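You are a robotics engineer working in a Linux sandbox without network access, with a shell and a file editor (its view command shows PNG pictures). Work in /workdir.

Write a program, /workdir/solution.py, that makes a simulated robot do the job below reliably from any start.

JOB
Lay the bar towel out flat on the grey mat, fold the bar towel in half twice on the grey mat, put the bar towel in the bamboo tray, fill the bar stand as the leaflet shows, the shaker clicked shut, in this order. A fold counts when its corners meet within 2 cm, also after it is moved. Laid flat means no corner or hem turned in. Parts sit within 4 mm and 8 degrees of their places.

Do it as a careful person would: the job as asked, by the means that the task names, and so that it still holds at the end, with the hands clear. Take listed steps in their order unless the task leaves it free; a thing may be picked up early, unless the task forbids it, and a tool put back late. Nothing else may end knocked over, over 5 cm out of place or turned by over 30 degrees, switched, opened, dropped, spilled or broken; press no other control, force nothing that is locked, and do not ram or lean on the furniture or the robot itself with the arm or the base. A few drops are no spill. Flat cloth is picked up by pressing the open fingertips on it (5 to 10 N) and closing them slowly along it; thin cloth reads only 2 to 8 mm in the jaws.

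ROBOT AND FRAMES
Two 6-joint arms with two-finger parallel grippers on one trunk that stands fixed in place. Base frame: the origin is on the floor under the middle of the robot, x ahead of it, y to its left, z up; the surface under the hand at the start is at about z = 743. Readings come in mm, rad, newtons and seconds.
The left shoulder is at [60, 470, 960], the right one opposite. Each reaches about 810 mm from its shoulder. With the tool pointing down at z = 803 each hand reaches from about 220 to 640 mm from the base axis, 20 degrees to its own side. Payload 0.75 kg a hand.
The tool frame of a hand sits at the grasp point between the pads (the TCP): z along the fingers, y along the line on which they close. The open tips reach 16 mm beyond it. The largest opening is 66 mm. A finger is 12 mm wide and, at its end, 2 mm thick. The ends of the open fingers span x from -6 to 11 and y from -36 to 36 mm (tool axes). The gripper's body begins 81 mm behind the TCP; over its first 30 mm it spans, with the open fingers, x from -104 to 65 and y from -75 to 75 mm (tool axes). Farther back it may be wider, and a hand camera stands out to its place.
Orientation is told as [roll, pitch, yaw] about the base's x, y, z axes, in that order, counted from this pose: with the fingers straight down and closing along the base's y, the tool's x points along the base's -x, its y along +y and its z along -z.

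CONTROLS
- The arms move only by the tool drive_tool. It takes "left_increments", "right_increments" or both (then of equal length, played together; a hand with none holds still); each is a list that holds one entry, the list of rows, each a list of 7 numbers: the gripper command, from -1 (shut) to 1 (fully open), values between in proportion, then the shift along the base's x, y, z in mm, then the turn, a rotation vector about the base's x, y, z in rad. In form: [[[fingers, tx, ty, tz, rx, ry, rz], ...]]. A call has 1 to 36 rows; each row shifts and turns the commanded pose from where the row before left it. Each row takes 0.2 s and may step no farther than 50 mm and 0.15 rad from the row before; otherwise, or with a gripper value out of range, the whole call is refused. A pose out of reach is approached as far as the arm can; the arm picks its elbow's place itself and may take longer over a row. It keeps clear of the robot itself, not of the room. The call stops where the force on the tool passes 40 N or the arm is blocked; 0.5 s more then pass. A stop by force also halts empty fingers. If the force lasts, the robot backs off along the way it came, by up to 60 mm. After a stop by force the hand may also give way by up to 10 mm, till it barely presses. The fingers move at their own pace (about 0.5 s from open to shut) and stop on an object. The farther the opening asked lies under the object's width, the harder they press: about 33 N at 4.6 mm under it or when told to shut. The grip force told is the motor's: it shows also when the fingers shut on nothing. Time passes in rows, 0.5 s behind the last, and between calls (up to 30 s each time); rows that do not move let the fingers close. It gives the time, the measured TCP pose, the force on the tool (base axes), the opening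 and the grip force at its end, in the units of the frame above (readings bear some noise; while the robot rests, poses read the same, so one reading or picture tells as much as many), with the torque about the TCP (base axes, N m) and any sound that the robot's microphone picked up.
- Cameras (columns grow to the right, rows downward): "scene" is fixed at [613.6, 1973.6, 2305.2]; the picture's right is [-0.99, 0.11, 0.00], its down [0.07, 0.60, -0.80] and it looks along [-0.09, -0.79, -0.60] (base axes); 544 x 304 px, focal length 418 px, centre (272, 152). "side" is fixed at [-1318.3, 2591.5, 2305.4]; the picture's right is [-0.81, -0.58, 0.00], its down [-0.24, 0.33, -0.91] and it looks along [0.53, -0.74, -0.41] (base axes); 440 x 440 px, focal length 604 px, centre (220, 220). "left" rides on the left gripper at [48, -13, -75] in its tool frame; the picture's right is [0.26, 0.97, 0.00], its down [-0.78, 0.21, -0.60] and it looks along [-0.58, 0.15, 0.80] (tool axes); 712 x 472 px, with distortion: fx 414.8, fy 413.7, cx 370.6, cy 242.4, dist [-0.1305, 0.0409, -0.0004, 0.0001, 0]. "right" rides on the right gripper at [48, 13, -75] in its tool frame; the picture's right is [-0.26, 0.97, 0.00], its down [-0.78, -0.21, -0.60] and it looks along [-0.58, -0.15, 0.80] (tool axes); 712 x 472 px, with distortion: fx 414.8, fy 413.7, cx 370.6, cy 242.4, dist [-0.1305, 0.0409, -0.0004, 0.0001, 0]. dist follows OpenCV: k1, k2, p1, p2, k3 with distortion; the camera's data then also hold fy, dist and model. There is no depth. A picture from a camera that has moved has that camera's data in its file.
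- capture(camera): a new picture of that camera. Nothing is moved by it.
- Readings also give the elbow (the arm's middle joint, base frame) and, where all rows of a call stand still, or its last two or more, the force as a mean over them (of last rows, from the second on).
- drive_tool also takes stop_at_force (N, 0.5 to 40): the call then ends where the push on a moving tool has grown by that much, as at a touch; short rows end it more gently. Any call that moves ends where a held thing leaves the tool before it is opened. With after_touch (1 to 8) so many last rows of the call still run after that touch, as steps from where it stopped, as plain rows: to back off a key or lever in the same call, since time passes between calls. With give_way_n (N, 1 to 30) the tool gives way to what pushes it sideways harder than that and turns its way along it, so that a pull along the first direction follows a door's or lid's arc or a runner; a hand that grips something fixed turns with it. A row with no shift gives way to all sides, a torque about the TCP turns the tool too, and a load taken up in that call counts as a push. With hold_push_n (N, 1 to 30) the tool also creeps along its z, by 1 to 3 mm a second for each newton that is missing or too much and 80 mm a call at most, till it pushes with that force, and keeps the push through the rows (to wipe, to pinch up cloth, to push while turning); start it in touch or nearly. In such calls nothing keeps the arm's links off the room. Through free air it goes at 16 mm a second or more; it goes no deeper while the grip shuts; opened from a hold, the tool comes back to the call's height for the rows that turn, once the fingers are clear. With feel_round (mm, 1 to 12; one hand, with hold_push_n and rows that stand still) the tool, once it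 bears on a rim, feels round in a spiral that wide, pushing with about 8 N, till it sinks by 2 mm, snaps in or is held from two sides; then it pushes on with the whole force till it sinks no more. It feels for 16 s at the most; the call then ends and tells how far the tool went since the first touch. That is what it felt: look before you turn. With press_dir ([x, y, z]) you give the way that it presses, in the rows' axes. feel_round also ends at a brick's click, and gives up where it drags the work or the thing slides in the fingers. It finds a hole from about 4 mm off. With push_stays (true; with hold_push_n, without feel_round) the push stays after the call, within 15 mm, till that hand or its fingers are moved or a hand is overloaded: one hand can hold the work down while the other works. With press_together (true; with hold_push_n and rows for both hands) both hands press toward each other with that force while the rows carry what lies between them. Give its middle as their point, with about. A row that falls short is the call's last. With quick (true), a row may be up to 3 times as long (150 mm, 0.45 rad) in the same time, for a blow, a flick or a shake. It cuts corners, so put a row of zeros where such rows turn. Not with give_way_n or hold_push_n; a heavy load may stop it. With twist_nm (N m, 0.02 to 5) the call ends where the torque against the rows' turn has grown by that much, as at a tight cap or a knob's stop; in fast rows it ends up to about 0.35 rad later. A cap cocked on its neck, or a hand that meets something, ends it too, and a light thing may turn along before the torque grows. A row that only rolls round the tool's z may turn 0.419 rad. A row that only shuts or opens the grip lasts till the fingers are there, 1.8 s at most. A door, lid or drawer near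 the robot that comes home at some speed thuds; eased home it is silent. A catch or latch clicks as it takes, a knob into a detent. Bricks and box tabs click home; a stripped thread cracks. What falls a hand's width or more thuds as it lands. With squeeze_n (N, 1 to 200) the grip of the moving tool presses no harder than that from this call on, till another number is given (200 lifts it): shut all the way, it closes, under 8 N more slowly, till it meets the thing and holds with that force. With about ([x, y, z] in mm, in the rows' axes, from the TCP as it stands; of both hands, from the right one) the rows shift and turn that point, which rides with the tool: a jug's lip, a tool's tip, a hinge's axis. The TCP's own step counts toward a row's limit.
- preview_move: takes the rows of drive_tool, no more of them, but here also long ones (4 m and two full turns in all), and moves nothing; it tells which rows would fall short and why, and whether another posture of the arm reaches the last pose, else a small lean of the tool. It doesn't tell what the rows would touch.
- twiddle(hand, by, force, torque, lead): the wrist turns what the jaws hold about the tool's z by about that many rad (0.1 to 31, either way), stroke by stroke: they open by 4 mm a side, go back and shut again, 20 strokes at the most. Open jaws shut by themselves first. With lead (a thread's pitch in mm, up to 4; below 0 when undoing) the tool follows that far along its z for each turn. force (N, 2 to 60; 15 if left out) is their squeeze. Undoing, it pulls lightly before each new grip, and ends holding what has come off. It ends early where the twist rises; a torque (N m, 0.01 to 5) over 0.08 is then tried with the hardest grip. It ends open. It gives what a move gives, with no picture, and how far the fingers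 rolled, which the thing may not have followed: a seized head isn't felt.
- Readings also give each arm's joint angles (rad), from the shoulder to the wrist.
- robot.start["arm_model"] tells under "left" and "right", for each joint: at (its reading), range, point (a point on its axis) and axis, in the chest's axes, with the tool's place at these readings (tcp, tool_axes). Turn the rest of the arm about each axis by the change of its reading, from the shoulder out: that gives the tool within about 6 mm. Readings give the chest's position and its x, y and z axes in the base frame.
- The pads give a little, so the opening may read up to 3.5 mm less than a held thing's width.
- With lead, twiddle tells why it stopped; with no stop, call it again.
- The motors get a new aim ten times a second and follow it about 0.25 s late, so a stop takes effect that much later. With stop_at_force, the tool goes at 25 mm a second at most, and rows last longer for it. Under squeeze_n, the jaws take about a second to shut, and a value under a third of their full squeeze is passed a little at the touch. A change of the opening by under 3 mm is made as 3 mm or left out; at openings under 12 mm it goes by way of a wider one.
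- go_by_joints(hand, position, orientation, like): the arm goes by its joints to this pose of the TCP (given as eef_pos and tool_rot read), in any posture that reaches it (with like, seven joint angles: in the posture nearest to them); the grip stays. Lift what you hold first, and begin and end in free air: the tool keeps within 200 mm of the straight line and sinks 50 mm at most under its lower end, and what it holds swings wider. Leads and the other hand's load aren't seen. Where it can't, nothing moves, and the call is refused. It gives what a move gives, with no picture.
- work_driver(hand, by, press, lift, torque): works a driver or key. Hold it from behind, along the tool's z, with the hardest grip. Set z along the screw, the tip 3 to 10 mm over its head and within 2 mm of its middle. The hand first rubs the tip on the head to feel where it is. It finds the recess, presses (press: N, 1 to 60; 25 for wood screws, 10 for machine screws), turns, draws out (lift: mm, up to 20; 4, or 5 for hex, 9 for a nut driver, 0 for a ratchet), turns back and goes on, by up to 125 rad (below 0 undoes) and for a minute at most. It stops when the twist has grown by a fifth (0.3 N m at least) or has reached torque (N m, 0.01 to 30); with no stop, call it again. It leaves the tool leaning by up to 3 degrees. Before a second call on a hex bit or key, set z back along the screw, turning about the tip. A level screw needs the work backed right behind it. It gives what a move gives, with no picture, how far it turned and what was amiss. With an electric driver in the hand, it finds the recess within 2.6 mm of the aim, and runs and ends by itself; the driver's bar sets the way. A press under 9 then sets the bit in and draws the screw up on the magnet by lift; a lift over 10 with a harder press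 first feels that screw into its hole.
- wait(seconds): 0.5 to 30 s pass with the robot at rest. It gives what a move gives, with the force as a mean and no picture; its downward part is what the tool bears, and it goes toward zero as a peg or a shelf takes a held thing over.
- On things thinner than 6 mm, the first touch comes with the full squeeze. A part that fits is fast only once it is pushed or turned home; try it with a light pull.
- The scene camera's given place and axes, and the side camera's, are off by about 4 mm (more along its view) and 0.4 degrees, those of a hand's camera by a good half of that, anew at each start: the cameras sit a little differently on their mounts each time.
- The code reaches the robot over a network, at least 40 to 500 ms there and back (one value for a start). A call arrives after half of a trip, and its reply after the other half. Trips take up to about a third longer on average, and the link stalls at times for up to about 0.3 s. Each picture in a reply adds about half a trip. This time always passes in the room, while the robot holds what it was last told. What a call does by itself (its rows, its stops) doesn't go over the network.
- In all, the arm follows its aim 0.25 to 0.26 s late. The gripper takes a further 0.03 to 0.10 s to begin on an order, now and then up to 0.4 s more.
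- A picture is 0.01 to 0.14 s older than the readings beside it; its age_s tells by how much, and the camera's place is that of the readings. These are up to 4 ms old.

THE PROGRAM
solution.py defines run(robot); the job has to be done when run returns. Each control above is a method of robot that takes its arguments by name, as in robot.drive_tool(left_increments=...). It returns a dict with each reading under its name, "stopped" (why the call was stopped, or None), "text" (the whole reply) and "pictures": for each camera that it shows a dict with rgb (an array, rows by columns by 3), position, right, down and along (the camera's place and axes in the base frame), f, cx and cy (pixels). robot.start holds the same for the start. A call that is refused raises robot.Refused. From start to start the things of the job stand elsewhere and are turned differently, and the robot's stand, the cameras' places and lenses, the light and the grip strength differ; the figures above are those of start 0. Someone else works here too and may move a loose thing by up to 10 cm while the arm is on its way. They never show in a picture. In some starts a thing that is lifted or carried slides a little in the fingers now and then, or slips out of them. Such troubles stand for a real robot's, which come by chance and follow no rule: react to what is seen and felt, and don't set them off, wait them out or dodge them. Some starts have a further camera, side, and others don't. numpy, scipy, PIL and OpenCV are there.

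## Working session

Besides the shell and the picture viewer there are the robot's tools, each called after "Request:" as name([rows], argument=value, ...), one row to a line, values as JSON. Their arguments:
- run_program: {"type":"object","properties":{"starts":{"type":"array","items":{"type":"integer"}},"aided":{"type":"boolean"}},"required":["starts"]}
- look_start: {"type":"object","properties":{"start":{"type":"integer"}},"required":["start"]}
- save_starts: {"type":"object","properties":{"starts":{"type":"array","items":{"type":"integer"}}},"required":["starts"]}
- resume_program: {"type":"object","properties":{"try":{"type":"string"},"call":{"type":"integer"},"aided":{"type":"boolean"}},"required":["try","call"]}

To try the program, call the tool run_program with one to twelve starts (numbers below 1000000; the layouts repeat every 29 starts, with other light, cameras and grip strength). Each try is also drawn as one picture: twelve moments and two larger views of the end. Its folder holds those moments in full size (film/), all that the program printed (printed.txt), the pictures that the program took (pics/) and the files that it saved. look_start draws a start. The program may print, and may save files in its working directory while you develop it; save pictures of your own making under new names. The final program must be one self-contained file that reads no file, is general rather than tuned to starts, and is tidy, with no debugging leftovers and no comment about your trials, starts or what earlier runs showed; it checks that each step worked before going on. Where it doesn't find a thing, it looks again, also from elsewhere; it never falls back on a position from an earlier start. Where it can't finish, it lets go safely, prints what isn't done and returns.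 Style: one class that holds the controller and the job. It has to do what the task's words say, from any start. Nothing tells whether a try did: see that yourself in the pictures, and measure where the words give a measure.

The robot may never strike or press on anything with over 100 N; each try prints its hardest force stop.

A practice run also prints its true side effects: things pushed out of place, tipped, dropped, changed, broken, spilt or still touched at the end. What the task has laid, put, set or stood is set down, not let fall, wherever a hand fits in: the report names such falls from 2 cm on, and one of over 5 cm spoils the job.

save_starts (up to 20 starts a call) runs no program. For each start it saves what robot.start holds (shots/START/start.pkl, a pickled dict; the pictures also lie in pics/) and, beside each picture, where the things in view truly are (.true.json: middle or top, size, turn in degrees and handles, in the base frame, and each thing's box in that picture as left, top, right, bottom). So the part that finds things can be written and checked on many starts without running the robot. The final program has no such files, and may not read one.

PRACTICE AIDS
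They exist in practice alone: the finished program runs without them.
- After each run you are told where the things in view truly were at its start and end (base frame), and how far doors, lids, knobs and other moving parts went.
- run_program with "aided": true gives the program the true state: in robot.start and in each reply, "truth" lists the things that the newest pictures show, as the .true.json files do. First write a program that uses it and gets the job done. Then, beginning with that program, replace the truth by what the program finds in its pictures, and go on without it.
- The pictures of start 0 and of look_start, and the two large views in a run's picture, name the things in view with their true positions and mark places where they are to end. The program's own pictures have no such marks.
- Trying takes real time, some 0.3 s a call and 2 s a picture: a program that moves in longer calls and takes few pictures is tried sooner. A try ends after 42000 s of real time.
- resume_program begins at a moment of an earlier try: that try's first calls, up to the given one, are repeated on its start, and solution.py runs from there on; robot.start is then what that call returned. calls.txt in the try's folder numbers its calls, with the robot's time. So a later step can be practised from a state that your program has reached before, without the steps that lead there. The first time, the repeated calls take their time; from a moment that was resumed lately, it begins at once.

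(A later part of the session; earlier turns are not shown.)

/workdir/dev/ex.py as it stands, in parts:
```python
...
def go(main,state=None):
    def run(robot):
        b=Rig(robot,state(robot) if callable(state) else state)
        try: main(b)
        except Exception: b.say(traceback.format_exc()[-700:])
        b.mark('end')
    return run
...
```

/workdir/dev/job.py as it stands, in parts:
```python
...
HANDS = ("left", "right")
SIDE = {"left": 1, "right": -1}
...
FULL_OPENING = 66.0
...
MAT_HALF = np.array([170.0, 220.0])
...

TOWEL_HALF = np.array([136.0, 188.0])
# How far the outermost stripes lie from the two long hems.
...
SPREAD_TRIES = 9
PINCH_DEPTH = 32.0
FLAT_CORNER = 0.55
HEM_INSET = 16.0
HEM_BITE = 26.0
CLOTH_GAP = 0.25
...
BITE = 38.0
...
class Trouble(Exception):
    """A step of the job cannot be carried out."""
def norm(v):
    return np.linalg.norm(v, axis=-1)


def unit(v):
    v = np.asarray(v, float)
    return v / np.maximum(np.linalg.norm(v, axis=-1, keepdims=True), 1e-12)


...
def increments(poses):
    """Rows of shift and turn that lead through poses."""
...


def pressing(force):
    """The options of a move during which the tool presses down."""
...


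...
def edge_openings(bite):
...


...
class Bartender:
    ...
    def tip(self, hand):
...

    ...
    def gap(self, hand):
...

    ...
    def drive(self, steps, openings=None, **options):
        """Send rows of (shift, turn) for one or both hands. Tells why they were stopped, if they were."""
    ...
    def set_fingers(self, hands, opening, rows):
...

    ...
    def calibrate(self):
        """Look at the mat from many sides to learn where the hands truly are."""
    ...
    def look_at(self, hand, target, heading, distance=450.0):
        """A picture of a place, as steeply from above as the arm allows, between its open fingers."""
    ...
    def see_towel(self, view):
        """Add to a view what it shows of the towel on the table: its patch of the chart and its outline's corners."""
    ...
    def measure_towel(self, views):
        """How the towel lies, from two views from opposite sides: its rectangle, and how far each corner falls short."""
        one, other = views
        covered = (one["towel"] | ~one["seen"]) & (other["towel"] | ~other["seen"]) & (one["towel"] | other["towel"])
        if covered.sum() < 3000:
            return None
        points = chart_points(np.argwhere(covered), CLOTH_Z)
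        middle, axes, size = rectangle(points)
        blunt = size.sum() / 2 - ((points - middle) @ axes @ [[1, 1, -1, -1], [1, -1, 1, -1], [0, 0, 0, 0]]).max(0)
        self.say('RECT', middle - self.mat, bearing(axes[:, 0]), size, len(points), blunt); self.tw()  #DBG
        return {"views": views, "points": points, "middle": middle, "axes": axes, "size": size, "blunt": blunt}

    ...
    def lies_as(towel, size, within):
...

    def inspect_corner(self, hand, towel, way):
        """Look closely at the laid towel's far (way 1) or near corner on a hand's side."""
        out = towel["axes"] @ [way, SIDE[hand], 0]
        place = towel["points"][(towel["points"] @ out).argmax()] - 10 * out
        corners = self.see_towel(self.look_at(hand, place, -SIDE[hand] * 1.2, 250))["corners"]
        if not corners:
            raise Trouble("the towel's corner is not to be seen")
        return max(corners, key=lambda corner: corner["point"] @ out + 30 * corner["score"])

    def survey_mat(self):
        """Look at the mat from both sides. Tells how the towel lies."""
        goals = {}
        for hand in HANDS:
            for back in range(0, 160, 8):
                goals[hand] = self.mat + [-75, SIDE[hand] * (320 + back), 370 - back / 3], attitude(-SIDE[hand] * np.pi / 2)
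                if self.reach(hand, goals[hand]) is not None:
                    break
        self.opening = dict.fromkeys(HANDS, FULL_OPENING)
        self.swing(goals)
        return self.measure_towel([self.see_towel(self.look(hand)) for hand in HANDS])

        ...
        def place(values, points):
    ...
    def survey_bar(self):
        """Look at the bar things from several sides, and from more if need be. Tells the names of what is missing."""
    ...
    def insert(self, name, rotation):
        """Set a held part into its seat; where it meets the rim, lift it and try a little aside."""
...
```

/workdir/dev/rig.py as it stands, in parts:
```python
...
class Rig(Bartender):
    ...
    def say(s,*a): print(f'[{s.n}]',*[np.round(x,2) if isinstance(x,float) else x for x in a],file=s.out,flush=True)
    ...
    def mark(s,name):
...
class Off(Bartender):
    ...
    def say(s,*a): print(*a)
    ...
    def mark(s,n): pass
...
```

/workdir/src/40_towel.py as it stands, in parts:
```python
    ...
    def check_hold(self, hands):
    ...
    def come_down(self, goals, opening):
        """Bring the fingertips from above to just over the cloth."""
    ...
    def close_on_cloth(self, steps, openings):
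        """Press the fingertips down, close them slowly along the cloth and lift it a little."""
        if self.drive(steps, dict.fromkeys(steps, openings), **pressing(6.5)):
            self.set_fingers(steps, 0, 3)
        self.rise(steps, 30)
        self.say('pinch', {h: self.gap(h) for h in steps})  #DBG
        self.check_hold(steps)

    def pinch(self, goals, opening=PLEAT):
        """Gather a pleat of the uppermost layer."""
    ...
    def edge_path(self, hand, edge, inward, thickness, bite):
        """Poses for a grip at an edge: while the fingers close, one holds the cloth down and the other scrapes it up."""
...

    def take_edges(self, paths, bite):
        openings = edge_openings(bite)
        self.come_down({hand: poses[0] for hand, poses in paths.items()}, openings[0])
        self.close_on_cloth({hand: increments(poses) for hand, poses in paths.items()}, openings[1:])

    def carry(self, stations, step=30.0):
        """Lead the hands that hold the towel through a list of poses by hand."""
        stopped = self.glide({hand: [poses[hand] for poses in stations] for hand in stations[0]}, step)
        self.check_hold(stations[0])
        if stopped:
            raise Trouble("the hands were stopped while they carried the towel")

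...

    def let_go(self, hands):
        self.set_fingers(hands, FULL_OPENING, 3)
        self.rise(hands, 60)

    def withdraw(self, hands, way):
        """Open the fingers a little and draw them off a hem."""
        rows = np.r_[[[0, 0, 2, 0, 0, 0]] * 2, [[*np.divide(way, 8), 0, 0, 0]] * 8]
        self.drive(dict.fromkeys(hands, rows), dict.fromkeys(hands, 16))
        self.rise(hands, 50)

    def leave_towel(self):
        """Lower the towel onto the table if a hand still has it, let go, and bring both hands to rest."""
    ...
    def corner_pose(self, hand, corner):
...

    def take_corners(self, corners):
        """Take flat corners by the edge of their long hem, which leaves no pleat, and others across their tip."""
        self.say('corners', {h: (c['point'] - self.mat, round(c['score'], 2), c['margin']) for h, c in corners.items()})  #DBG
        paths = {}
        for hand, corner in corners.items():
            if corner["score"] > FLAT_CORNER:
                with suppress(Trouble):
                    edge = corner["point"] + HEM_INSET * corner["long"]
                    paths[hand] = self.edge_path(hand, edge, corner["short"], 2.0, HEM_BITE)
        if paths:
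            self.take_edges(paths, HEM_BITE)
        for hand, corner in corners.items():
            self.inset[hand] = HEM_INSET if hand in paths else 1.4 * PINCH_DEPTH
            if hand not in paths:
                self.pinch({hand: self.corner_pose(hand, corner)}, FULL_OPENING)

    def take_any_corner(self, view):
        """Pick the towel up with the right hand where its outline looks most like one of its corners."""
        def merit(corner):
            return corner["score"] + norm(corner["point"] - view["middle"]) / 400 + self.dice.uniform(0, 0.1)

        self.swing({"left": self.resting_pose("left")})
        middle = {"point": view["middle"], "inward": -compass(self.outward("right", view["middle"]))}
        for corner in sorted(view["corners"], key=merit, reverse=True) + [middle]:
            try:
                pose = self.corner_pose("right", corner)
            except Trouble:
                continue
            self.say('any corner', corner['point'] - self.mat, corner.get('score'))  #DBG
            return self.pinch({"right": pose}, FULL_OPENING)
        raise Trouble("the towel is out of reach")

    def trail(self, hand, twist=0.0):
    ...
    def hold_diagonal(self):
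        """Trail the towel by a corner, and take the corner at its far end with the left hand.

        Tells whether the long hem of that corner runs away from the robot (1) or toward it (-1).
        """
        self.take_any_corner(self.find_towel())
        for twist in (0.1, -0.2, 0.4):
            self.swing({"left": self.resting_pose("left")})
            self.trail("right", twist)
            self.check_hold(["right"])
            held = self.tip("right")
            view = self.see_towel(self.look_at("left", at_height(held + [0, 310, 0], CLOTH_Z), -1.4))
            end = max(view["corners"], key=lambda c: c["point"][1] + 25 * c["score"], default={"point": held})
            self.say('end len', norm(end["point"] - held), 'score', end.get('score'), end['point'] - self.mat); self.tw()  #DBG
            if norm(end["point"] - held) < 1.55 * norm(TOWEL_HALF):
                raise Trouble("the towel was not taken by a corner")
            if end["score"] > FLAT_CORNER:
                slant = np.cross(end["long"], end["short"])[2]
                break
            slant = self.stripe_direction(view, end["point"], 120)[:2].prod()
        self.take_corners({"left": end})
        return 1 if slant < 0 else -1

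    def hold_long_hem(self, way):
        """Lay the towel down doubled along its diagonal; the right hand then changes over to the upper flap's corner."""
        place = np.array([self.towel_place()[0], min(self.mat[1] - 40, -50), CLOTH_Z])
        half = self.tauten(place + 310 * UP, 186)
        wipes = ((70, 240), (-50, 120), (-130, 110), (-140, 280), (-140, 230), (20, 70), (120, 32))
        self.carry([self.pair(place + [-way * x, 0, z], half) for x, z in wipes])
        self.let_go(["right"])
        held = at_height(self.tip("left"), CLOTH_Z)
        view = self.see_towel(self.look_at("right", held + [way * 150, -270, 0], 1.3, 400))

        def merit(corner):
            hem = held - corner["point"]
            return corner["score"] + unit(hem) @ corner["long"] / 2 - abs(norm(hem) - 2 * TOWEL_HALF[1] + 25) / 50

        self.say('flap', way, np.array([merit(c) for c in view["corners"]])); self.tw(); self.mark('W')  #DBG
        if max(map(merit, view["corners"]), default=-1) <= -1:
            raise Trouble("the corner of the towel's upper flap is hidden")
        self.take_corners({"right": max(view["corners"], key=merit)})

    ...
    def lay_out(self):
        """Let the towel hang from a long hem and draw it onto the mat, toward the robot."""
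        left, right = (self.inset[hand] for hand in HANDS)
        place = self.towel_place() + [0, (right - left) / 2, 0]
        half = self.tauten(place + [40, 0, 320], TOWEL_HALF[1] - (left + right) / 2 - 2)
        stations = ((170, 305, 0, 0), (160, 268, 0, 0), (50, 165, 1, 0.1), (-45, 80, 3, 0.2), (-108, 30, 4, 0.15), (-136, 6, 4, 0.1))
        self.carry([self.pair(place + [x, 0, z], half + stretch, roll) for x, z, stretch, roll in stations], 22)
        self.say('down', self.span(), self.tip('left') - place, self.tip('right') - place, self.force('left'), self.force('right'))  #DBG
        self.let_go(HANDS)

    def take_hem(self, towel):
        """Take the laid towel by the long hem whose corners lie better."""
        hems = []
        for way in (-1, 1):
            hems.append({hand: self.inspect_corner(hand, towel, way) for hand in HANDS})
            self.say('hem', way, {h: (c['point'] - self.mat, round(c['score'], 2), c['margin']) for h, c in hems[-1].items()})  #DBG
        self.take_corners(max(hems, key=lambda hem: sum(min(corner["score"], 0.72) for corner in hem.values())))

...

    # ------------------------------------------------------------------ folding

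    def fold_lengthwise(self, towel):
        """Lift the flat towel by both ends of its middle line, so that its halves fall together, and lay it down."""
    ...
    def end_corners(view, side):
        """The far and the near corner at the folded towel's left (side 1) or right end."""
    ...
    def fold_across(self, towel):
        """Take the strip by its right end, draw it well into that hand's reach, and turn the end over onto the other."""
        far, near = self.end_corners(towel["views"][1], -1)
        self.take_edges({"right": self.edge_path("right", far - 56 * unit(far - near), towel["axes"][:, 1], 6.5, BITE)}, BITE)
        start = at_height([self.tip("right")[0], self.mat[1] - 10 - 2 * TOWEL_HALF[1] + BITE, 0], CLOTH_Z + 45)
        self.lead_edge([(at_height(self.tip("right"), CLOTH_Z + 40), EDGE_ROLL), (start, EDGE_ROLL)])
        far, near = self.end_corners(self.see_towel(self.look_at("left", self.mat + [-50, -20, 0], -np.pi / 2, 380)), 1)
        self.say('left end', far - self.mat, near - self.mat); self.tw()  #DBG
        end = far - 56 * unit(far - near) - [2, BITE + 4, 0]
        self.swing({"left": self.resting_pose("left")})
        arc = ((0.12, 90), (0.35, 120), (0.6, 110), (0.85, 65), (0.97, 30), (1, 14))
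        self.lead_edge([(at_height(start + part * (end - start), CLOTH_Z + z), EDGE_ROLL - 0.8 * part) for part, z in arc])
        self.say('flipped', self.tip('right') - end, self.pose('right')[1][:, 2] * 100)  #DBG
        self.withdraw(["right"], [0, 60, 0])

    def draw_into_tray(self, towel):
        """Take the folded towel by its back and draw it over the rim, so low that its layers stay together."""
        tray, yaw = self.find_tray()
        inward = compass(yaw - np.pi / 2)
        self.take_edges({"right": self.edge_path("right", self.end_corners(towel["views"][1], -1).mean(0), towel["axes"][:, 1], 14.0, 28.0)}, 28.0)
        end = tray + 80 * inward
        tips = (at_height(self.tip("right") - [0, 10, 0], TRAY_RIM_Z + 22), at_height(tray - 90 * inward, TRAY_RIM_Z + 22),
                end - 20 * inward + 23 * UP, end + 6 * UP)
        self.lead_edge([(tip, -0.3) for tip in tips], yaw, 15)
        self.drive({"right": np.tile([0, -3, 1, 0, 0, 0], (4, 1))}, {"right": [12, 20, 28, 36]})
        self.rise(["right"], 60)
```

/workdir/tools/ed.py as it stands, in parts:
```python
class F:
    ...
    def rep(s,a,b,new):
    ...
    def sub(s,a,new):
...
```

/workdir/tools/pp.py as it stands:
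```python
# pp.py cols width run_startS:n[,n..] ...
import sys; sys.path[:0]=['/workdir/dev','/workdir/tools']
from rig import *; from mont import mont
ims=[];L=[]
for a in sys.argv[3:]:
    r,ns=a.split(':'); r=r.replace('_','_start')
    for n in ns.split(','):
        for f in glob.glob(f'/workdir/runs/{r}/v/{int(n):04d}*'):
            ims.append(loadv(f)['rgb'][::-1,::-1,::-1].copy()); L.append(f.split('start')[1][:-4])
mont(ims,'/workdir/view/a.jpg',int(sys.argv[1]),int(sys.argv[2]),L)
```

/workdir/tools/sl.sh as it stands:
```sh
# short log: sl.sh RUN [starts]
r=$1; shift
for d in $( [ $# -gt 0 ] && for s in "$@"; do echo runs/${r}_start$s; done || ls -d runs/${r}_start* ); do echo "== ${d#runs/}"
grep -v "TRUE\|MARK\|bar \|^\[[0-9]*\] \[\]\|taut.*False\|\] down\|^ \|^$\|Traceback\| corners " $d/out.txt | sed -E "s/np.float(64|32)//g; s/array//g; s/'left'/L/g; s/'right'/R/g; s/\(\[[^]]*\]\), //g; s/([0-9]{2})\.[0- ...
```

Request:
resume_program(try="047_start4", call=122, aided=true)

```text
start 4: the program ran to its end; ended at 233 s after 15 calls; force stops 0; side effects: none; picture: runs/048_start4/film.png
truly, at the start (base frame, mm): bar towel middle [574.0, -377.0, 762.0], its own corners [[602.0, -438.0, 741.0], [679.0, -386.0, 752.0], [619.0, -339.0, 783.0], [503.0, -465.0, 741.0]], 20% lying open; grey mat top [406.0, 20.0, 743.0], turned -90.0 degrees; towel tray top [351.0, -410.0, 746.0], turned -87.0 degrees; bamboo bar stand middle [532.0, 439.0, 755.0], turned -79.0 degrees; gold shaker tin middle [321.0, 516.0, 790.0], turned 97.0 degrees; gold jigger middle [304.0, 293.0, 777.0], turned -1.0 degrees; small bitters bottle middle [261.0, 349.0, 785.0], turned -117.0 degrees; wooden muddler middle [323.0, 364.0, 802.0], turned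 -93.0 degrees; gold strainer dome middle [423.0, 384.0, 764.0], turned 87.0 degrees; gold shaker cap middle [534.0, 273.0, 751.0], turned 31.0 degrees; bamboo tray middle [351.0, -410.0, 751.0], turned -87.0 degrees
truly, at the end (base frame, mm): bar towel middle [410.0, 0.0, 744.0], its own corners [[267.0, 185.0, 744.0], [544.0, 189.0, 746.0], [546.0, -184.0, 744.0], [275.0, -188.0, 745.0]], 100% lying open; grey mat top [406.0, 20.0, 743.0], turned -90.0 degrees; towel tray top [351.0, -410.0, 746.0], turned -87.0 degrees; bamboo bar stand middle [532.0, 439.0, 755.0], turned -79.0 degrees; gold shaker tin middle [321.0, 516.0, 790.0], turned 97.0 degrees; gold jigger middle [304.0, 293.0, 777.0], turned -1.0 degrees; small bitters bottle middle [261.0, 349.0, 785.0], turned -117.0 degrees; wooden muddler middle [323.0, 364.0, 802.0], turned -93.0 degrees; gold strainer dome middle [423.0, 384.0, 764.0], turned 87.0 degrees; gold shaker cap middle [534.0, 273.0, 751.0], turned 31.0 degrees; bamboo tray middle [351.0, -410.0, 751.0], turned -87.0 degrees
```

```bash
cd /workdir && cat runs/048*/out.txt; python3 tools/pp.py 5 400 048_4:2,5,8,11,14,3,6,9,12,15
```

```text
[225]    TRUE [[-96, 165, 41], [166, 165, 2], [163, -208, 1], [-95, -201, 31]] 0.98 784.0 
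[225] [-104.6  169.1   32.8] [-103.7 -172.8   23.5]
[228]    TRUE [[-123, 169, 14], [140, 167, 2], [137, -206, 1], [-126, -201, 14]] 0.99 759.0 
[228] [-132.9  173.3    7.5] [-136.  -173.2    6.3]
[231]    TRUE [[-133, 167, 13], [140, 167, 3], [137, -206, 1], [-133, -206, 3]] 1.0 756.0 
[231] [-136.4  173.7    4.9] [-137.6 -174.     4.7]
[234]    TRUE [[-137, 167, 1], [140, 167, 3], [137, -206, 1], [-134, -206, 2]] 1.0 749.0 
[234] [-137.   174.6    4.4] [-137.1 -174.9    4.1]
[237]    TRUE [[-137, 167, 1], [140, 167, 3], [137, -206, 1], [-134, -206, 2]] 1.0 749.0 
[237] [-143.7  181.9   50.1] [-142.1 -183.7   49. ]
[237] MARK end t 232.0Traceback (most recent call last):
  File "/workdir/tools/pp.py", line 10, in <module>
    mont(ims,'/workdir/view/a.jpg',int(sys.argv[1]),int(sys.argv[2]),L)
    ~~~~^^^^^^^^^^^^^^^^^^^^^^^^^^^^^^^^^^^^^^^^^^^^^^^^^^^^^^^^^^^^^^^
  File "/workdir/tools/mont.py", line 8, in mont
    H=max(i.shape[0] for i in ims)
ValueError: max() iterable argument is empty
```

View /workdir/view/a.jpg

```text
The path /workdir/view/a.jpg does not exist. Please provide a valid path.
```

```bash
cd /workdir && python3 tools/pp.py 4 440 048_4:224,227,230,233,225,228,231,234
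```

```text
(no output)
```

View /workdir/view/a.jpg

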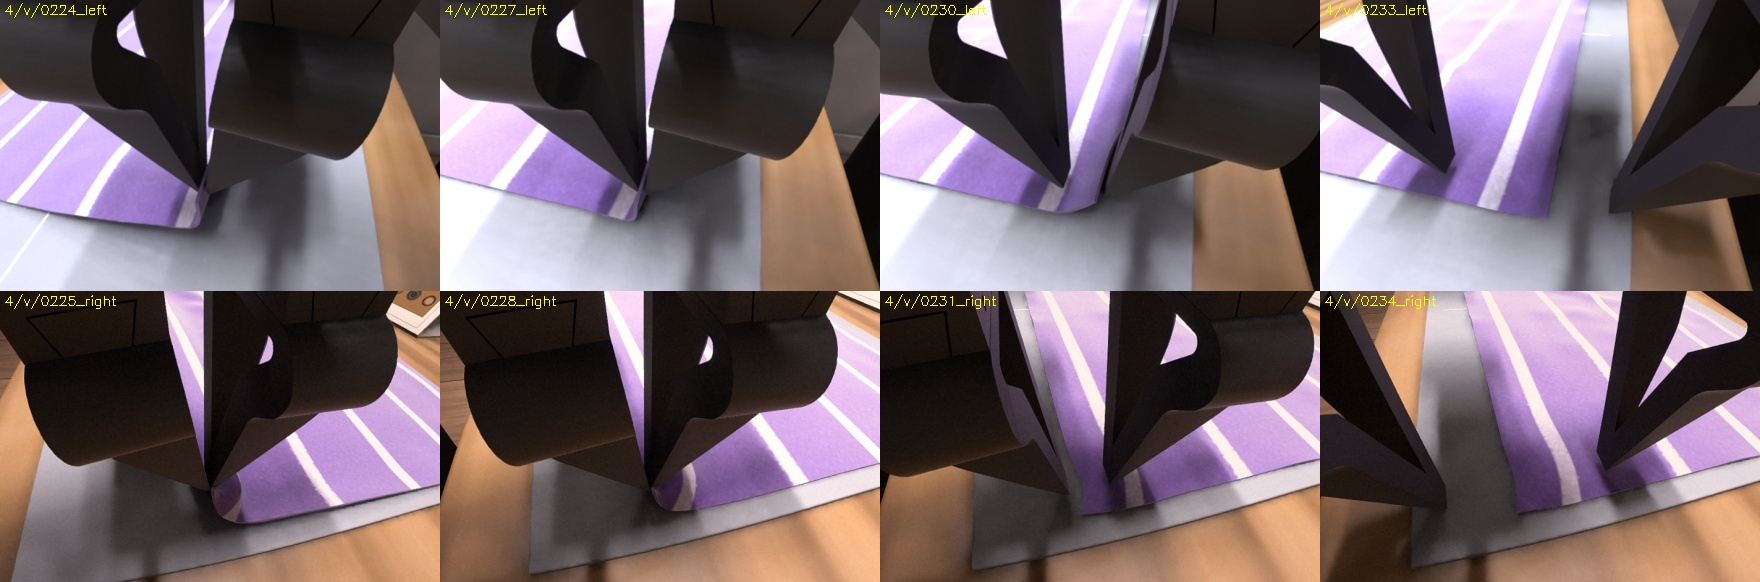

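```bash
cd /workdir; python3 - <<'E'
import sys; sys.path.insert(0,'/workdir/tools')
from ed import F
F('00_head.py').sub('[136.0, 188.0]','[137.0, 187.0]')
f=F('30_cloth_vision.py')
f.rep('    def inspect_corner','    def survey_mat','''    def inspect_corner(self, hand, place):
        """Look closely at the corner of the towel's outline that lies near a place."""
        corners = self.see_towel(self.look_at(hand, place - [0, SIDE[hand] * 10, 0], -SIDE[hand] * 1.2, 260))["corners"]
        corners = [corner for corner in corners if norm(corner["point"] - place) < 70]
        if not corners:
            raise Trouble("the towel's corner is not to be seen")
        return max(corners, key=lambda corner: 30 * corner["score"] - norm(corner["point"] - place))

    def inspect_hems(self, towel):
        """The corners of the laid towel's near and far hem, by hand."""
        points = towel["points"]
        return [{hand: self.inspect_corner(hand, points[(points @ towel["axes"] @ [way, SIDE[hand], 0]).argmax()])
                 for hand in HANDS} for way in (-1, 1)]

    def lies_flat(self, towel, hems):
        """Whether all four corners lie open where those of the whole towel belong, square on the mat."""
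        corners = [hem[hand] for hem in hems for hand in HANDS]
        points = np.array([corner["point"] for corner in corners])
        offsets = np.abs((points - points.mean(0)) @ towel["axes"])[:, :2] - TOWEL_HALF
        self.say('flat?', [round(100 * c['score']) for c in corners], np.abs(offsets).max().round())  #DBG
        return (self.lies_as(towel, 2 * TOWEL_HALF, 8) and min(corner["score"] for corner in corners) > FLAT_CORNER
                and np.abs(offsets).max() < 10 and (np.abs(points - self.mat)[:, :2] < MAT_HALF).all())

''')
f=F('40_towel.py')
f.rep('    def let_go','    def withdraw','''    def let_go(self, hands):
        """Open the fingers, but wide only once they have left the cloth."""
        self.set_fingers(hands, 20, 2)
        rows = np.tile([0, 0, 14, 0, 0, 0], (5, 1))
        self.drive(dict.fromkeys(hands, rows), dict.fromkeys(hands, [20, 20, 24, 45, FULL_OPENING]))

''')
f.rep('    def take_edges','    def carry','''    def take_edge(self, hand, path, bite):
        openings = edge_openings(bite)
        self.come_down({hand: path[0]}, openings[0])
        self.close_on_cloth({hand: increments(path)}, openings[1:])

''')
f.sub('''        self.say('pinch', {h: self.gap(h) for h in steps})  #DBG
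        self.check_hold(steps)
''','''        self.say('pinch', {h: self.gap(h) for h in steps})  #DBG
''')
f.sub('pressing(6.5)','pressing(PINCH_FORCE)'); F('00_head.py').sub('PINCH_DEPTH =','PINCH_FORCE = 6.5\nPINCH_DEPTH =')
f.rep('    def take_corners','    def take_any_corner','''    def take_corner(self, hand, corner, inset=HEM_INSET):
        """Take a flat corner by the edge of its long hem, which leaves no pleat, and any other across its tip."""
        for attempt in range(4):
            corner, path = self.inspect_corner(hand, corner["point"]), None
            self.say('take', hand, round(corner['score'], 2))  #DBG
            if corner["score"] > FLAT_CORNER - 0.1 and attempt < 3:
                with suppress(Trouble):
                    path = self.edge_path(hand, corner["point"] + inset * corner["long"], corner["short"], 2.0, HEM_BITE)
            if path:
                self.take_edge(hand, path, HEM_BITE)
            else:
                self.pinch({hand: self.corner_pose(hand, corner)}, FULL_OPENING)
            self.inset[hand] = inset if path else 1.4 * PINCH_DEPTH
            if self.gap(hand) > CLOTH_GAP:
                return
            self.let_go([hand])
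        raise Trouble(f"the {hand} hand does not get hold of the towel")

''')
f.sub('''            return self.pinch({"right": pose}, FULL_OPENING)
''','''            self.pinch({"right": pose}, FULL_OPENING)
            return self.check_hold(["right"])
''')
f.sub('self.take_corners({"left": end})','self.take_corner("left", end)').sub('self.take_corners({"right": max(view["corners"], key=merit)})','self.take_corner("right", max(view["corners"], key=merit))')
f.sub('1.55 * norm(TOWEL_HALF)','1.5 * norm(TOWEL_HALF)').sub('(left + right) / 2 - 2)','(left + right) / 2 - 1)').sub('(-136, 6, 4, 0.1)','(-136, 8, 4, 0.1)')
f.rep('    def take_hem','    # ------------------------------------------------------------------ folding','''    def take_hem(self, hems):
        """Take the laid towel by the long hem whose corners lie better, past whatever is turned in at its ends."""
        def lack(hem):
            return max(2 * TOWEL_HALF[1] - norm(hem["left"]["point"] - hem["right"]["point"]), 10)

        hem = max(hems[::-1], key=lambda hem: sum(min(corner["score"], 0.72) for corner in hem.values()) - lack(hem) / 100)
        for hand in HANDS:
            self.take_corner(hand, hem[hand], HEM_INSET + (36 if lack(hem) > 22 else 0))

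    def spread_towel(self):
        """Lay the towel out flat on the mat, however it lies now. Tells how it lies then."""
        lays = 0
        for _ in range(SPREAD_TRIES):
            try:
                towel = self.survey_mat()
                hems = self.inspect_hems(towel) if towel and len(towel["points"]) > 2.4 * TOWEL_HALF.prod() else None
                if hems and self.lies_flat(towel, hems):
                    return towel
                lays = lays + 1 if hems and lays < 5 else 0
                if lays:
                    self.take_hem(hems)
                else:
                    self.hold_long_hem(self.hold_diagonal())
                self.lay_out()
                self.mark('laid')  #DBG
            except Trouble as trouble:
                self.say('Trouble:', trouble)  #DBG
                self.leave_towel()
        raise Trouble("the towel does not lie flat")

''')
f.sub('self.take_edges({"right": self.edge_path("right", far - 56 * unit(far - near), towel["axes"][:, 1], 6.5, BITE)}, BITE)','self.take_edge("right", self.edge_path("right", far - 56 * unit(far - near), towel["axes"][:, 1], 6.5, BITE), BITE)')
f.sub('self.take_edges({"right": self.edge_path("right", self.end_corners(towel["views"][1], -1).mean(0), towel["axes"][:, 1], 14.0, 28.0)}, 28.0)','self.take_edge("right", self.edge_path("right", self.end_corners(towel["views"][1], -1).mean(0), towel["axes"][:, 1], 14.0, 28.0), 28.0)')
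E
python3 tools/build.py; python3 -m pyflakes dev/job.py 2>/dev/null | head; cat > solution.py <<'E'
import sys; sys.path.insert(0,'/workdir/dev')
from ex import *
import job
def main(b):
    b.calibrate(); b.say(b.survey_bar()); b.mark('cal')
    job.SPREAD_TRIES=8
    job.PINCH_FORCE=4.5
    t=b.spread_towel(); b.mark('flat')
    job.PINCH_FORCE=6.5
    b.fold_lengthwise(t); t=b.survey_mat(); b.mark('f1')
    b.fold_across(t); t=b.survey_mat(); b.mark('f2')
run=go(main)
E
sed -i "s/self.say('RECT', middle - self.mat, bearing(axes\[:, 0\]), size, len(points), blunt)/self.say('RECT', size.round(), blunt.max().round())/" src/30_cloth_vision.py; sed -i "s/corner\['point'\] - self.mat, corner.get('score')/corner.get('score')/; s/, end\['point'\] - self.mat); self.tw/); self.tw/" src/40_towel.py; python3 tools/build.py
```

```text
(no output)
```

Request:
run_program(starts=[0,1,4,8,10,13], aided=true)

```text
start 0: the program ran to its end; ended at 400 s after 175 calls; force stops 0; side effects: none; picture: runs/049_start0/film.png
truly, at the start (base frame, mm): bar towel middle [674.0, -397.0, 763.0], its own corners [[721.0, -451.0, 752.0], [776.0, -385.0, 743.0], [745.0, -347.0, 758.0], [612.0, -490.0, 741.0]], 19% lying open; grey mat top [456.0, -30.0, 743.0], turned -90.0 degrees; towel tray top [392.0, -413.0, 746.0], turned -86.0 degrees; bamboo bar stand middle [597.0, 416.0, 755.0], turned 65.0 degrees; gold shaker tin middle [389.0, 514.0, 790.0], turned -4.0 degrees; gold jigger middle [357.0, 265.0, 777.0], turned -46.0 degrees; small bitters bottle middle [382.0, 429.0, 785.0], turned 95.0 degrees; wooden muddler middle [327.0, 443.0, 802.0], turned -121.0 degrees; gold strainer dome middle [447.0, 260.0, 764.0], turned -162.0 degrees; gold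 shaker cap middle [418.0, 361.0, 751.0], turned 12.0 degrees
truly, at the end (base frame, mm): bar towel middle [395.0, -126.0, 747.0], its own corners [[453.0, -31.0, 744.0], [463.0, -35.0, 746.0], [451.0, -36.0, 748.0], [452.0, -45.0, 758.0]], 27% lying open; grey mat top [456.0, -30.0, 743.0], turned -90.0 degrees; towel tray top [392.0, -413.0, 746.0], turned -86.0 degrees; bamboo bar stand middle [597.0, 416.0, 755.0], turned 65.0 degrees; gold shaker tin middle [389.0, 514.0, 790.0], turned -4.0 degrees; gold jigger middle [357.0, 265.0, 777.0], turned -46.0 degrees; small bitters bottle middle [382.0, 429.0, 785.0], turned 95.0 degrees; wooden muddler middle [327.0, 443.0, 802.0], turned -121.0 degrees; gold strainer dome middle [447.0, 260.0, 764.0], turned -162.0 degrees; gold shaker cap middle [418.0, 361.0, 751.0], turned 12.0 degrees; bamboo tray middle [392.0, -413.0, 751.0], turned -86.0 degrees

start 1: the program ran to its end; ended at 267 s after 145 calls; force stops 0; side effects: none; picture: runs/049_start1/film.png
truly, at the start (base frame, mm): bar towel middle [650.0, -393.0, 761.0], its own corners [[687.0, -448.0, 741.0], [747.0, -376.0, 745.0], [728.0, -349.0, 749.0], [567.0, -476.0, 741.0]], 19% lying open; grey mat top [456.0, -30.0, 743.0], turned -90.0 degrees; towel tray top [389.0, -443.0, 746.0], turned -94.0 degrees; bamboo bar stand middle [540.0, 317.0, 755.0], turned -4.0 degrees; gold shaker tin middle [551.0, 453.0, 790.0], turned -63.0 degrees; gold jigger middle [271.0, 284.0, 777.0], turned -27.0 degrees; small bitters bottle middle [371.0, 284.0, 785.0], turned 106.0 degrees; wooden muddler middle [351.0, 413.0, 802.0], turned -104.0 degrees; gold strainer dome middle [380.0, 490.0, 764.0], turned -163.0 degrees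; gold shaker cap middle [298.0, 353.0, 751.0], turned 153.0 degrees; bamboo tray middle [389.0, -443.0, 751.0], turned -94.0 degrees
truly, at the end (base frame, mm): bar towel middle [401.0, -116.0, 749.0], its own corners [[479.0, -41.0, 744.0], [459.0, -17.0, 745.0], [455.0, -39.0, 748.0], [450.0, -14.0, 747.0]], 26% lying open; grey mat top [456.0, -30.0, 743.0], turned -90.0 degrees; towel tray top [389.0, -443.0, 746.0], turned -94.0 degrees; bamboo bar stand middle [540.0, 317.0, 755.0], turned -4.0 degrees; gold shaker tin middle [551.0, 453.0, 790.0], turned -63.0 degrees; gold jigger middle [271.0, 284.0, 777.0], turned -27.0 degrees; small bitters bottle middle [371.0, 284.0, 785.0], turned 106.0 degrees; wooden muddler middle [351.0, 413.0, 802.0], turned -104.0 degrees; gold strainer dome middle [380.0, 490.0, 764.0], turned -163.0 degrees; gold shaker cap middle [298.0, 353.0, 751.0], turned 153.0 degrees; bamboo tray middle [389.0, -443.0, 751.0], turned -94.0 degrees

start 4: the program ran to its end; ended at 278 s after 145 calls; force stops 0; side effects: none; picture: runs/049_start4/film.png
truly, at the start (base frame, mm): bar towel middle [574.0, -377.0, 762.0], its own corners [[602.0, -438.0, 741.0], [679.0, -386.0, 752.0], [619.0, -339.0, 783.0], [503.0, -465.0, 741.0]], 20% lying open; grey mat top [406.0, 20.0, 743.0], turned -90.0 degrees; towel tray top [351.0, -410.0, 746.0], turned -87.0 degrees; bamboo bar stand middle [532.0, 439.0, 755.0], turned -79.0 degrees; gold shaker tin middle [321.0, 516.0, 790.0], turned 97.0 degrees; gold jigger middle [304.0, 293.0, 777.0], turned -1.0 degrees; small bitters bottle middle [261.0, 349.0, 785.0], turned -117.0 degrees; wooden muddler middle [323.0, 364.0, 802.0], turned -93.0 degrees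; gold strainer dome middle [423.0, 384.0, 764.0], turned 87.0 degrees; gold shaker cap middle [534.0, 273.0, 751.0], turned 31.0 degrees; bamboo tray middle [351.0, -410.0, 751.0], turned -87.0 degrees
truly, at the end (base frame, mm): bar towel middle [383.0, -68.0, 751.0], its own corners [[463.0, 8.0, 744.0], [444.0, 32.0, 744.0], [423.0, 6.0, 772.0], [412.0, 30.0, 746.0]], 26% lying open; grey mat top [406.0, 20.0, 743.0], turned -90.0 degrees; towel tray top [351.0, -410.0, 746.0], turned -87.0 degrees; bamboo bar stand middle [532.0, 439.0, 755.0], turned -79.0 degrees; gold shaker tin middle [321.0, 516.0, 790.0], turned 97.0 degrees; gold jigger middle [304.0, 293.0, 777.0], turned -1.0 degrees; small bitters bottle middle [261.0, 349.0, 785.0], turned -117.0 degrees; wooden muddler middle [323.0, 364.0, 802.0], turned -93.0 degrees; gold strainer dome middle [423.0, 384.0, 764.0], turned 87.0 degrees; gold shaker cap middle [534.0, 273.0, 751.0], turned 31.0 degrees; bamboo tray middle [351.0, -410.0, 751.0], turned -87.0 degrees

start 8: the program ran to its end; ended at 614 s after 317 calls; force stops 0; side effects: none; picture: runs/049_start8/film.png
truly, at the start (base frame, mm): bar towel middle [627.0, -422.0, 761.0], its own corners [[629.0, -484.0, 741.0], [732.0, -465.0, 750.0], [615.0, -340.0, 744.0], [592.0, -467.0, 741.0]], 18% lying open; grey mat top [456.0, -30.0, 743.0], turned -90.0 degrees; towel tray top [404.0, -452.0, 746.0], turned -91.0 degrees; bamboo bar stand middle [592.0, 238.0, 755.0], turned -8.0 degrees; gold shaker tin middle [385.0, 305.0, 790.0], turned -3.0 degrees; gold jigger middle [288.0, 280.0, 777.0], turned 5.0 degrees; small bitters bottle middle [445.0, 404.0, 785.0], turned -172.0 degrees; wooden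 muddler middle [355.0, 376.0, 802.0], turned -86.0 degrees; gold strainer dome middle [325.0, 478.0, 764.0], turned 13.0 degrees; gold shaker cap middle [478.0, 338.0, 751.0], turned 125.0 degrees; bamboo tray middle [404.0, -452.0, 751.0], turned -91.0 degrees
truly, at the end (base frame, mm): bar towel middle [420.0, -25.0, 747.0], its own corners [[569.0, -197.0, 744.0], [303.0, -211.0, 745.0], [301.0, 148.0, 764.0], [521.0, 149.0, 744.0]], 86% lying open; grey mat top [456.0, -30.0, 743.0], turned -90.0 degrees; towel tray top [399.0, -456.0, 746.0], turned -91.0 degrees; bamboo bar stand middle [592.0, 238.0, 755.0], turned -8.0 degrees; gold shaker tin middle [385.0, 305.0, 790.0], turned -3.0 degrees; gold jigger middle [288.0, 280.0, 777.0], turned 5.0 degrees; small bitters bottle middle [445.0, 404.0, 785.0], turned -172.0 degrees; wooden muddler middle [355.0, 376.0, 802.0], turned -86.0 degrees; gold strainer dome middle [325.0, 478.0, 764.0], turned 13.0 degrees; gold shaker cap middle [478.0, 338.0, 751.0], turned 125.0 degrees; bamboo tray middle [399.0, -456.0, 751.0], turned -91.0 degrees

start 10: the program ran to its end; ended at 287 s after 155 calls; force stops 0; side effects: none; picture: runs/049_start10/film.png
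truly, at the start (base frame, mm): bar towel middle [662.0, -362.0, 759.0], its own corners [[685.0, -411.0, 743.0], [769.0, -362.0, 745.0], [746.0, -364.0, 790.0], [574.0, -445.0, 741.0]], 21% lying open; grey mat top [456.0, -30.0, 743.0], turned -90.0 degrees; towel tray top [392.0, -456.0, 746.0], turned -84.0 degrees; bamboo bar stand middle [593.0, 341.0, 755.0], turned -101.0 degrees; gold shaker tin middle [478.0, 426.0, 790.0], turned -110.0 degrees; gold jigger middle [294.0, 503.0, 777.0], turned 93.0 degrees; small bitters bottle middle [360.0, 346.0, 785.0], turned 105.0 degrees; wooden muddler middle [344.0, 284.0, 802.0], turned -74.0 degrees; gold strainer dome middle [440.0, 265.0, 764.0], turned 35.0 degrees; gold shaker cap middle [333.0, 210.0, 751.0], turned 11.0 degrees
truly, at the end (base frame, mm): bar towel middle [413.0, -106.0, 759.0], its own corners [[450.0, -33.0, 744.0], [412.0, 19.0, 744.0], [504.0, -144.0, 744.0], [427.0, 1.0, 744.0]], 22% lying open; grey mat top [456.0, -30.0, 743.0], turned -90.0 degrees; towel tray top [392.0, -456.0, 746.0], turned -84.0 degrees; bamboo bar stand middle [593.0, 341.0, 755.0], turned -101.0 degrees; gold shaker tin middle [478.0, 426.0, 790.0], turned -110.0 degrees; gold jigger middle [294.0, 503.0, 777.0], turned 93.0 degrees; small bitters bottle middle [360.0, 346.0, 785.0], turned 105.0 degrees; wooden muddler middle [344.0, 284.0, 802.0], turned -74.0 degrees; gold strainer dome middle [440.0, 265.0, 764.0], turned 35.0 degrees; gold shaker cap middle [333.0, 210.0, 751.0], turned 11.0 degrees; bamboo tray middle [392.0, -456.0, 751.0], turned -84.0 degrees

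start 13: the program ran to its end; ended at 349 s after 155 calls; force stops 0; side effects: none; picture: runs/049_start13/film.png
truly, at the start (base frame, mm): bar towel middle [665.0, -334.0, 757.0], its own corners [[665.0, -408.0, 741.0], [767.0, -387.0, 762.0], [779.0, -312.0, 741.0], [558.0, -383.0, 741.0]], 22% lying open; grey mat top [456.0, 20.0, 743.0], turned -90.0 degrees; towel tray top [392.0, -389.0, 746.0], turned -89.0 degrees; bamboo bar stand middle [582.0, 377.0, 755.0], turned 119.0 degrees; gold shaker tin middle [398.0, 517.0, 790.0], turned -94.0 degrees; gold jigger middle [259.0, 232.0, 777.0], turned 132.0 degrees; small bitters bottle middle [332.0, 388.0, 785.0], turned -63.0 degrees; wooden muddler middle [344.0, 451.0, 802.0], turned -79.0 degrees; gold strainer dome middle [404.0, 315.0, 764.0], turned 91.0 degrees; gold shaker cap middle [319.0, 321.0, 751.0], turned 10.0 degrees; bamboo tray middle [392.0, -389.0, 751.0], turned -89.0 degrees
truly, at the end (base frame, mm): bar towel middle [405.0, -63.0, 749.0], its own corners [[477.0, 11.0, 744.0], [463.0, 34.0, 744.0], [460.0, 14.0, 753.0], [458.0, 41.0, 744.0]], 26% lying open; grey mat top [456.0, 20.0, 743.0], turned -90.0 degrees; towel tray top [392.0, -389.0, 746.0], turned -89.0 degrees; bamboo bar stand middle [582.0, 377.0, 755.0], turned 119.0 degrees; gold shaker tin middle [398.0, 517.0, 790.0], turned -94.0 degrees; gold jigger middle [259.0, 232.0, 777.0], turned 132.0 degrees; small bitters bottle middle [332.0, 388.0, 785.0], turned -63.0 degrees; wooden muddler middle [344.0, 451.0, 802.0], turned -79.0 degrees; gold strainer dome middle [404.0, 315.0, 764.0], turned 91.0 degrees; gold shaker cap middle [319.0, 321.0, 751.0], turned 10.0 degrees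; bamboo tray middle [392.0, -389.0, 751.0], turned -89.0 degrees
```

```bash
cd /workdir; bash tools/sl.sh 049
```

```text
== 049_start0
[65] RECT [211 185] 89 [70] any corner 0.87 [75] pinch R 2.4 [82] end len 396 score 0.88 [84] take left 0.87 [89] pinch L 2.0 [96] flap 1 [ 0.9 -1.1] [98] take right 0.74 [103] pinch R 1.6 [111] RECT [273 367] 16 [119] flat? [85 76 87 81] 8.0 [121] take left 0.85 [126] pinch L 1.6 [128] take right 0.82 [133] pinch R 1.6 [141] RECT [276 372] 8.0 [149] flat? [85 81 87 79] 3.0 [154] pinch L 2.4 R 2.4 [160] RECT [132 370] 8.0 [165] pinch R 5.2 [168] left end [ 6.1 -1.6 5. ] [-124 -1.8 5. ] [170] flipped [-5.9 -1.3 10] [ 18 -42 -88] [175] RECT [138 184] 10 
== 049_start1
[65] RECT [196 169] 63 [70] any corner 0.82 [75] pinch R 2.6 [82] end len 406 score 0.85 [84] take left 0.87 [89] pinch L 1.7 [96] flap 1 [ 1.1 -1.1] [98] take right 0.85 [103] pinch R 2.0 [111] RECT [273 372] 7.0 [119] flat? [89 61 84 83] 6.0 [124] pinch L 2.3 R 2.6 [130] RECT [138 367] 6.0 [135] pinch R 2.3 [138] left end [ 0. 13 5. ] [-113 5.7 5. ] [140] flipped [ 0. 5.1 17] [ 19 -36 -91 ] [145] RECT [134 184] 15 
== 049_start10
[65] RECT [180 136] 37 [70] any corner 0.86 [75] pinch R 11 [82] end len 386 score 0.83 [84] take left 0.84 [89] pinch L 0.0 [93] take left 0.76 [98] pinch L 1.7 [105] flap 1 [ 1.3 -1.2] [107] take right 0.83 [112] pinch R 1.4 [120] RECT [272 371] 5.0 [128] flat? [78 88 82 79] 3.0 [134] pinch L 2.7 R 2.4 [140] RECT [136 368] 6.0 [145] pinch R 2.0 [148] left end [-48 48 5. ] [-48 48 5. ] [150] flipped [ 4.1 4.7 23] [ 20 -22 -95] [155] RECT [127 194] 83 
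== 049_start13
[73] RECT [208 129] 19 [78] any corner 0.83 [83] pinch R 2.5 [90] end len 378 score 0.83 [92] take left 0.85 [97] pinch L 1.6 [104] flap 1 [ 1.3 -1.2] [106] take right 0.83 [111] pinch R 1.8 [119] RECT [274 374] 9.0 [127] flat? [84 82 82 82] 3.0 [134] pinch L 2.3 R 2.3 [140] RECT [138 371] 7.0 [145] pinch R 2.3 [148] left end [ 0.1 14 5. ] [-113 12 5. ] [150] flipped [ 0.4 2.6 18] [ 20 -12 -97 ] [155] RECT [133 189] 21 
== 049_start4
[65] RECT [232 146] 45 [70] any corner 0.86 [75] pinch R 2.8 [82] end len 401 score 0.84 [84] take left 0.87 [89] pinch L 2.2 [96] flap 1 [ 1.3 -1.5] [98] take right 0.86 [103] pinch R 1.9 [111] RECT [270 369] 6.0 [119] flat? [86 83 84 82] 9.0 [124] pinch L 2.8 R 2.2 [130] RECT [139 366] 7.0 [135] pinch R 2.5 [138] left end [29 12 5. ] [-75 10 5. ] [140] flipped [-1.5 3.6 15 ] [ 20 -27 -93] [145] RECT [134 184] 16 
== 049_start8
[65] RECT [138 205] 45 [70] any corner 0.26 [75] pinch R 3.8 [82] end len 231 score 0.78 [82] ! was not taken by a corner [92] RECT [114 302] 48 [97] any corner 0.82 [102] pinch R 2.6 [109] end len 369 score 0.42 [116] end len 377 score 0.66 [118] take left 0.7 [123] pinch L 2.2 [130] flap 1 [-1.4] [130] Trouble the corner of the towel's upper flap is hidden [140] RECT [241 311] 192 [145] any corner 0.8 [150] pinch R 2.6 [157] end len 397 score 0.23 [164] end len 368 score -0.26 [171] end len 402 score 0.84 [173] take left 0.86 [178] pinch L 1.9 [185] flap 1 [ 1.1 -1.2] [187] take right 0.89 [192] pinch R 1.9 [200] RECT [274 367] 9.0 [208] flat? [2 86 76 85] 12 [210] take left 0.8 [215] pinch L 2.6 [217] take right 0.81 [222] pinch R 3.8 [230] RECT [272 360] 33 [238] flat? [-40 82 18 84] 26 [240] take left 0.18 [245] pinch L 2.2 [247] take right 0.85 [252] pinch R 2.6 [260] RECT [216 333] 31 [268] flat?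 [-18 -42 73 85] 43 [270] take left 0.73 [275] pinch L 2.9 [277] take right 0.86 [282] pinch R 1.9 [290] RECT [250 345] 25 [296] !'s corner is not to be seen [305] RECT [251 346] 26 [311] !'s corner is not to be seen job.! does not lie flat 
```

```bash
cd /workdir; python3 tools/ch.py 5 380 210 049_8:130,199,229,259,289 049_1:130,138 049_4:130,138 049_10:140; for s in 0 1 4 10 13; do grep -A1 "RECT\|left end" runs/049_start$s/out.txt | grep TRUE | tail -3; done; python3 tools/pin.py '049*' | grep "w 49"
```

```text
[160]    TRUE [[-3, 192, 1], [8, 190, 4], [4, -183, 11], [4, -183, 1]] 0.5 763.0 
[168]    TRUE [[-3, -1, 1], [7, -5, 4], [-4, -362, 52], [-8, -363, 44]] 0.48 804.0 
[175]    TRUE [[-3, -1, 1], [7, -5, 3], [-5, -6, 5], [-4, -15, 15]] 0.27 767.0 
[130]    TRUE [[7, 189, 3], [-2, 192, 1], [2, -185, 2], [3, -187, 4]] 0.51 764.0 
[138]    TRUE [[22, -12, 1], [3, 13, 2], [-6, -351, 55], [-28, -334, 84]] 0.46 827.0 
[145]    TRUE [[23, -11, 1], [3, 13, 2], [-1, -9, 5], [-6, 16, 4]] 0.26 782.0 
[130]    TRUE [[32, 173, 3], [32, 173, 1], [33, -203, 1], [37, -204, 3]] 0.5 755.0 
[138]    TRUE [[56, -12, 1], [38, 11, 1], [23, -353, 46], [-3, -357, 88]] 0.46 831.0 
[145]    TRUE [[57, -13, 1], [38, 11, 1], [17, -14, 29], [6, 10, 3]] 0.26 785.0 
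[140]    TRUE [[6, 168, 2], [3, 165, 1], [-2, -208, 1], [-2, -209, 3]] 0.52 754.0 
[148]    TRUE [[-6, -3, 1], [-44, 49, 1], [30, -248, -2], [-35, -328, 78]] 0.34 821.0 
[155]    TRUE [[-6, -3, 1], [-44, 49, 1], [48, -114, 1], [-29, 31, 1]] 0.22 795.0 
[140]    TRUE [[6, 165, 2], [5, 167, 1], [4, -210, 1], [5, -209, 4]] 0.52 753.0 
[148]    TRUE [[21, -9, 1], [7, 14, 1], [-5, -352, 55], [-12, -365, 69]] 0.48 812.0 
[155]    TRUE [[21, -9, 1], [7, 14, 1], [4, -6, 10], [2, 21, 1]] 0.26 778.0 
049_start0 164 r w 49 lean 0.00 roll 0.35 before [16.9 24.5  6.9] after [37.   0.   1.3] [5.2, 5.2, 5.2, 5.2, 5.2] 
049_start1 134 r w 49 lean -0.01 roll 0.34 before [ 16.4 -27.7   5.5] after [ 33.9 -52.6   1.5] [4.0, 2.3, 2.3, 2.3, 2.3] 
049_start10 144 r w 49 lean -0.00 roll 0.36 before [ 17.  -33.8   5.1] after [ 38.4 -55.8   1.5] [4.4, 2.0, 2.0, 2.0, 2.0] 
049_start13 144 r w 49 lean -0.00 roll 0.34 before [ 16.3 -32.3   5.2] after [ 35.  -55.6   0.8] [5.4, 2.3, 2.2, 2.2, 2.2] 
049_start4 134 r w 49 lean -0.01 roll 0.36 before [ 17.7 -29.5   5.8] after [ 36.1 -52.9   3.9] [3.4, 2.5, 2.5, 2.5, 2.5] 
```

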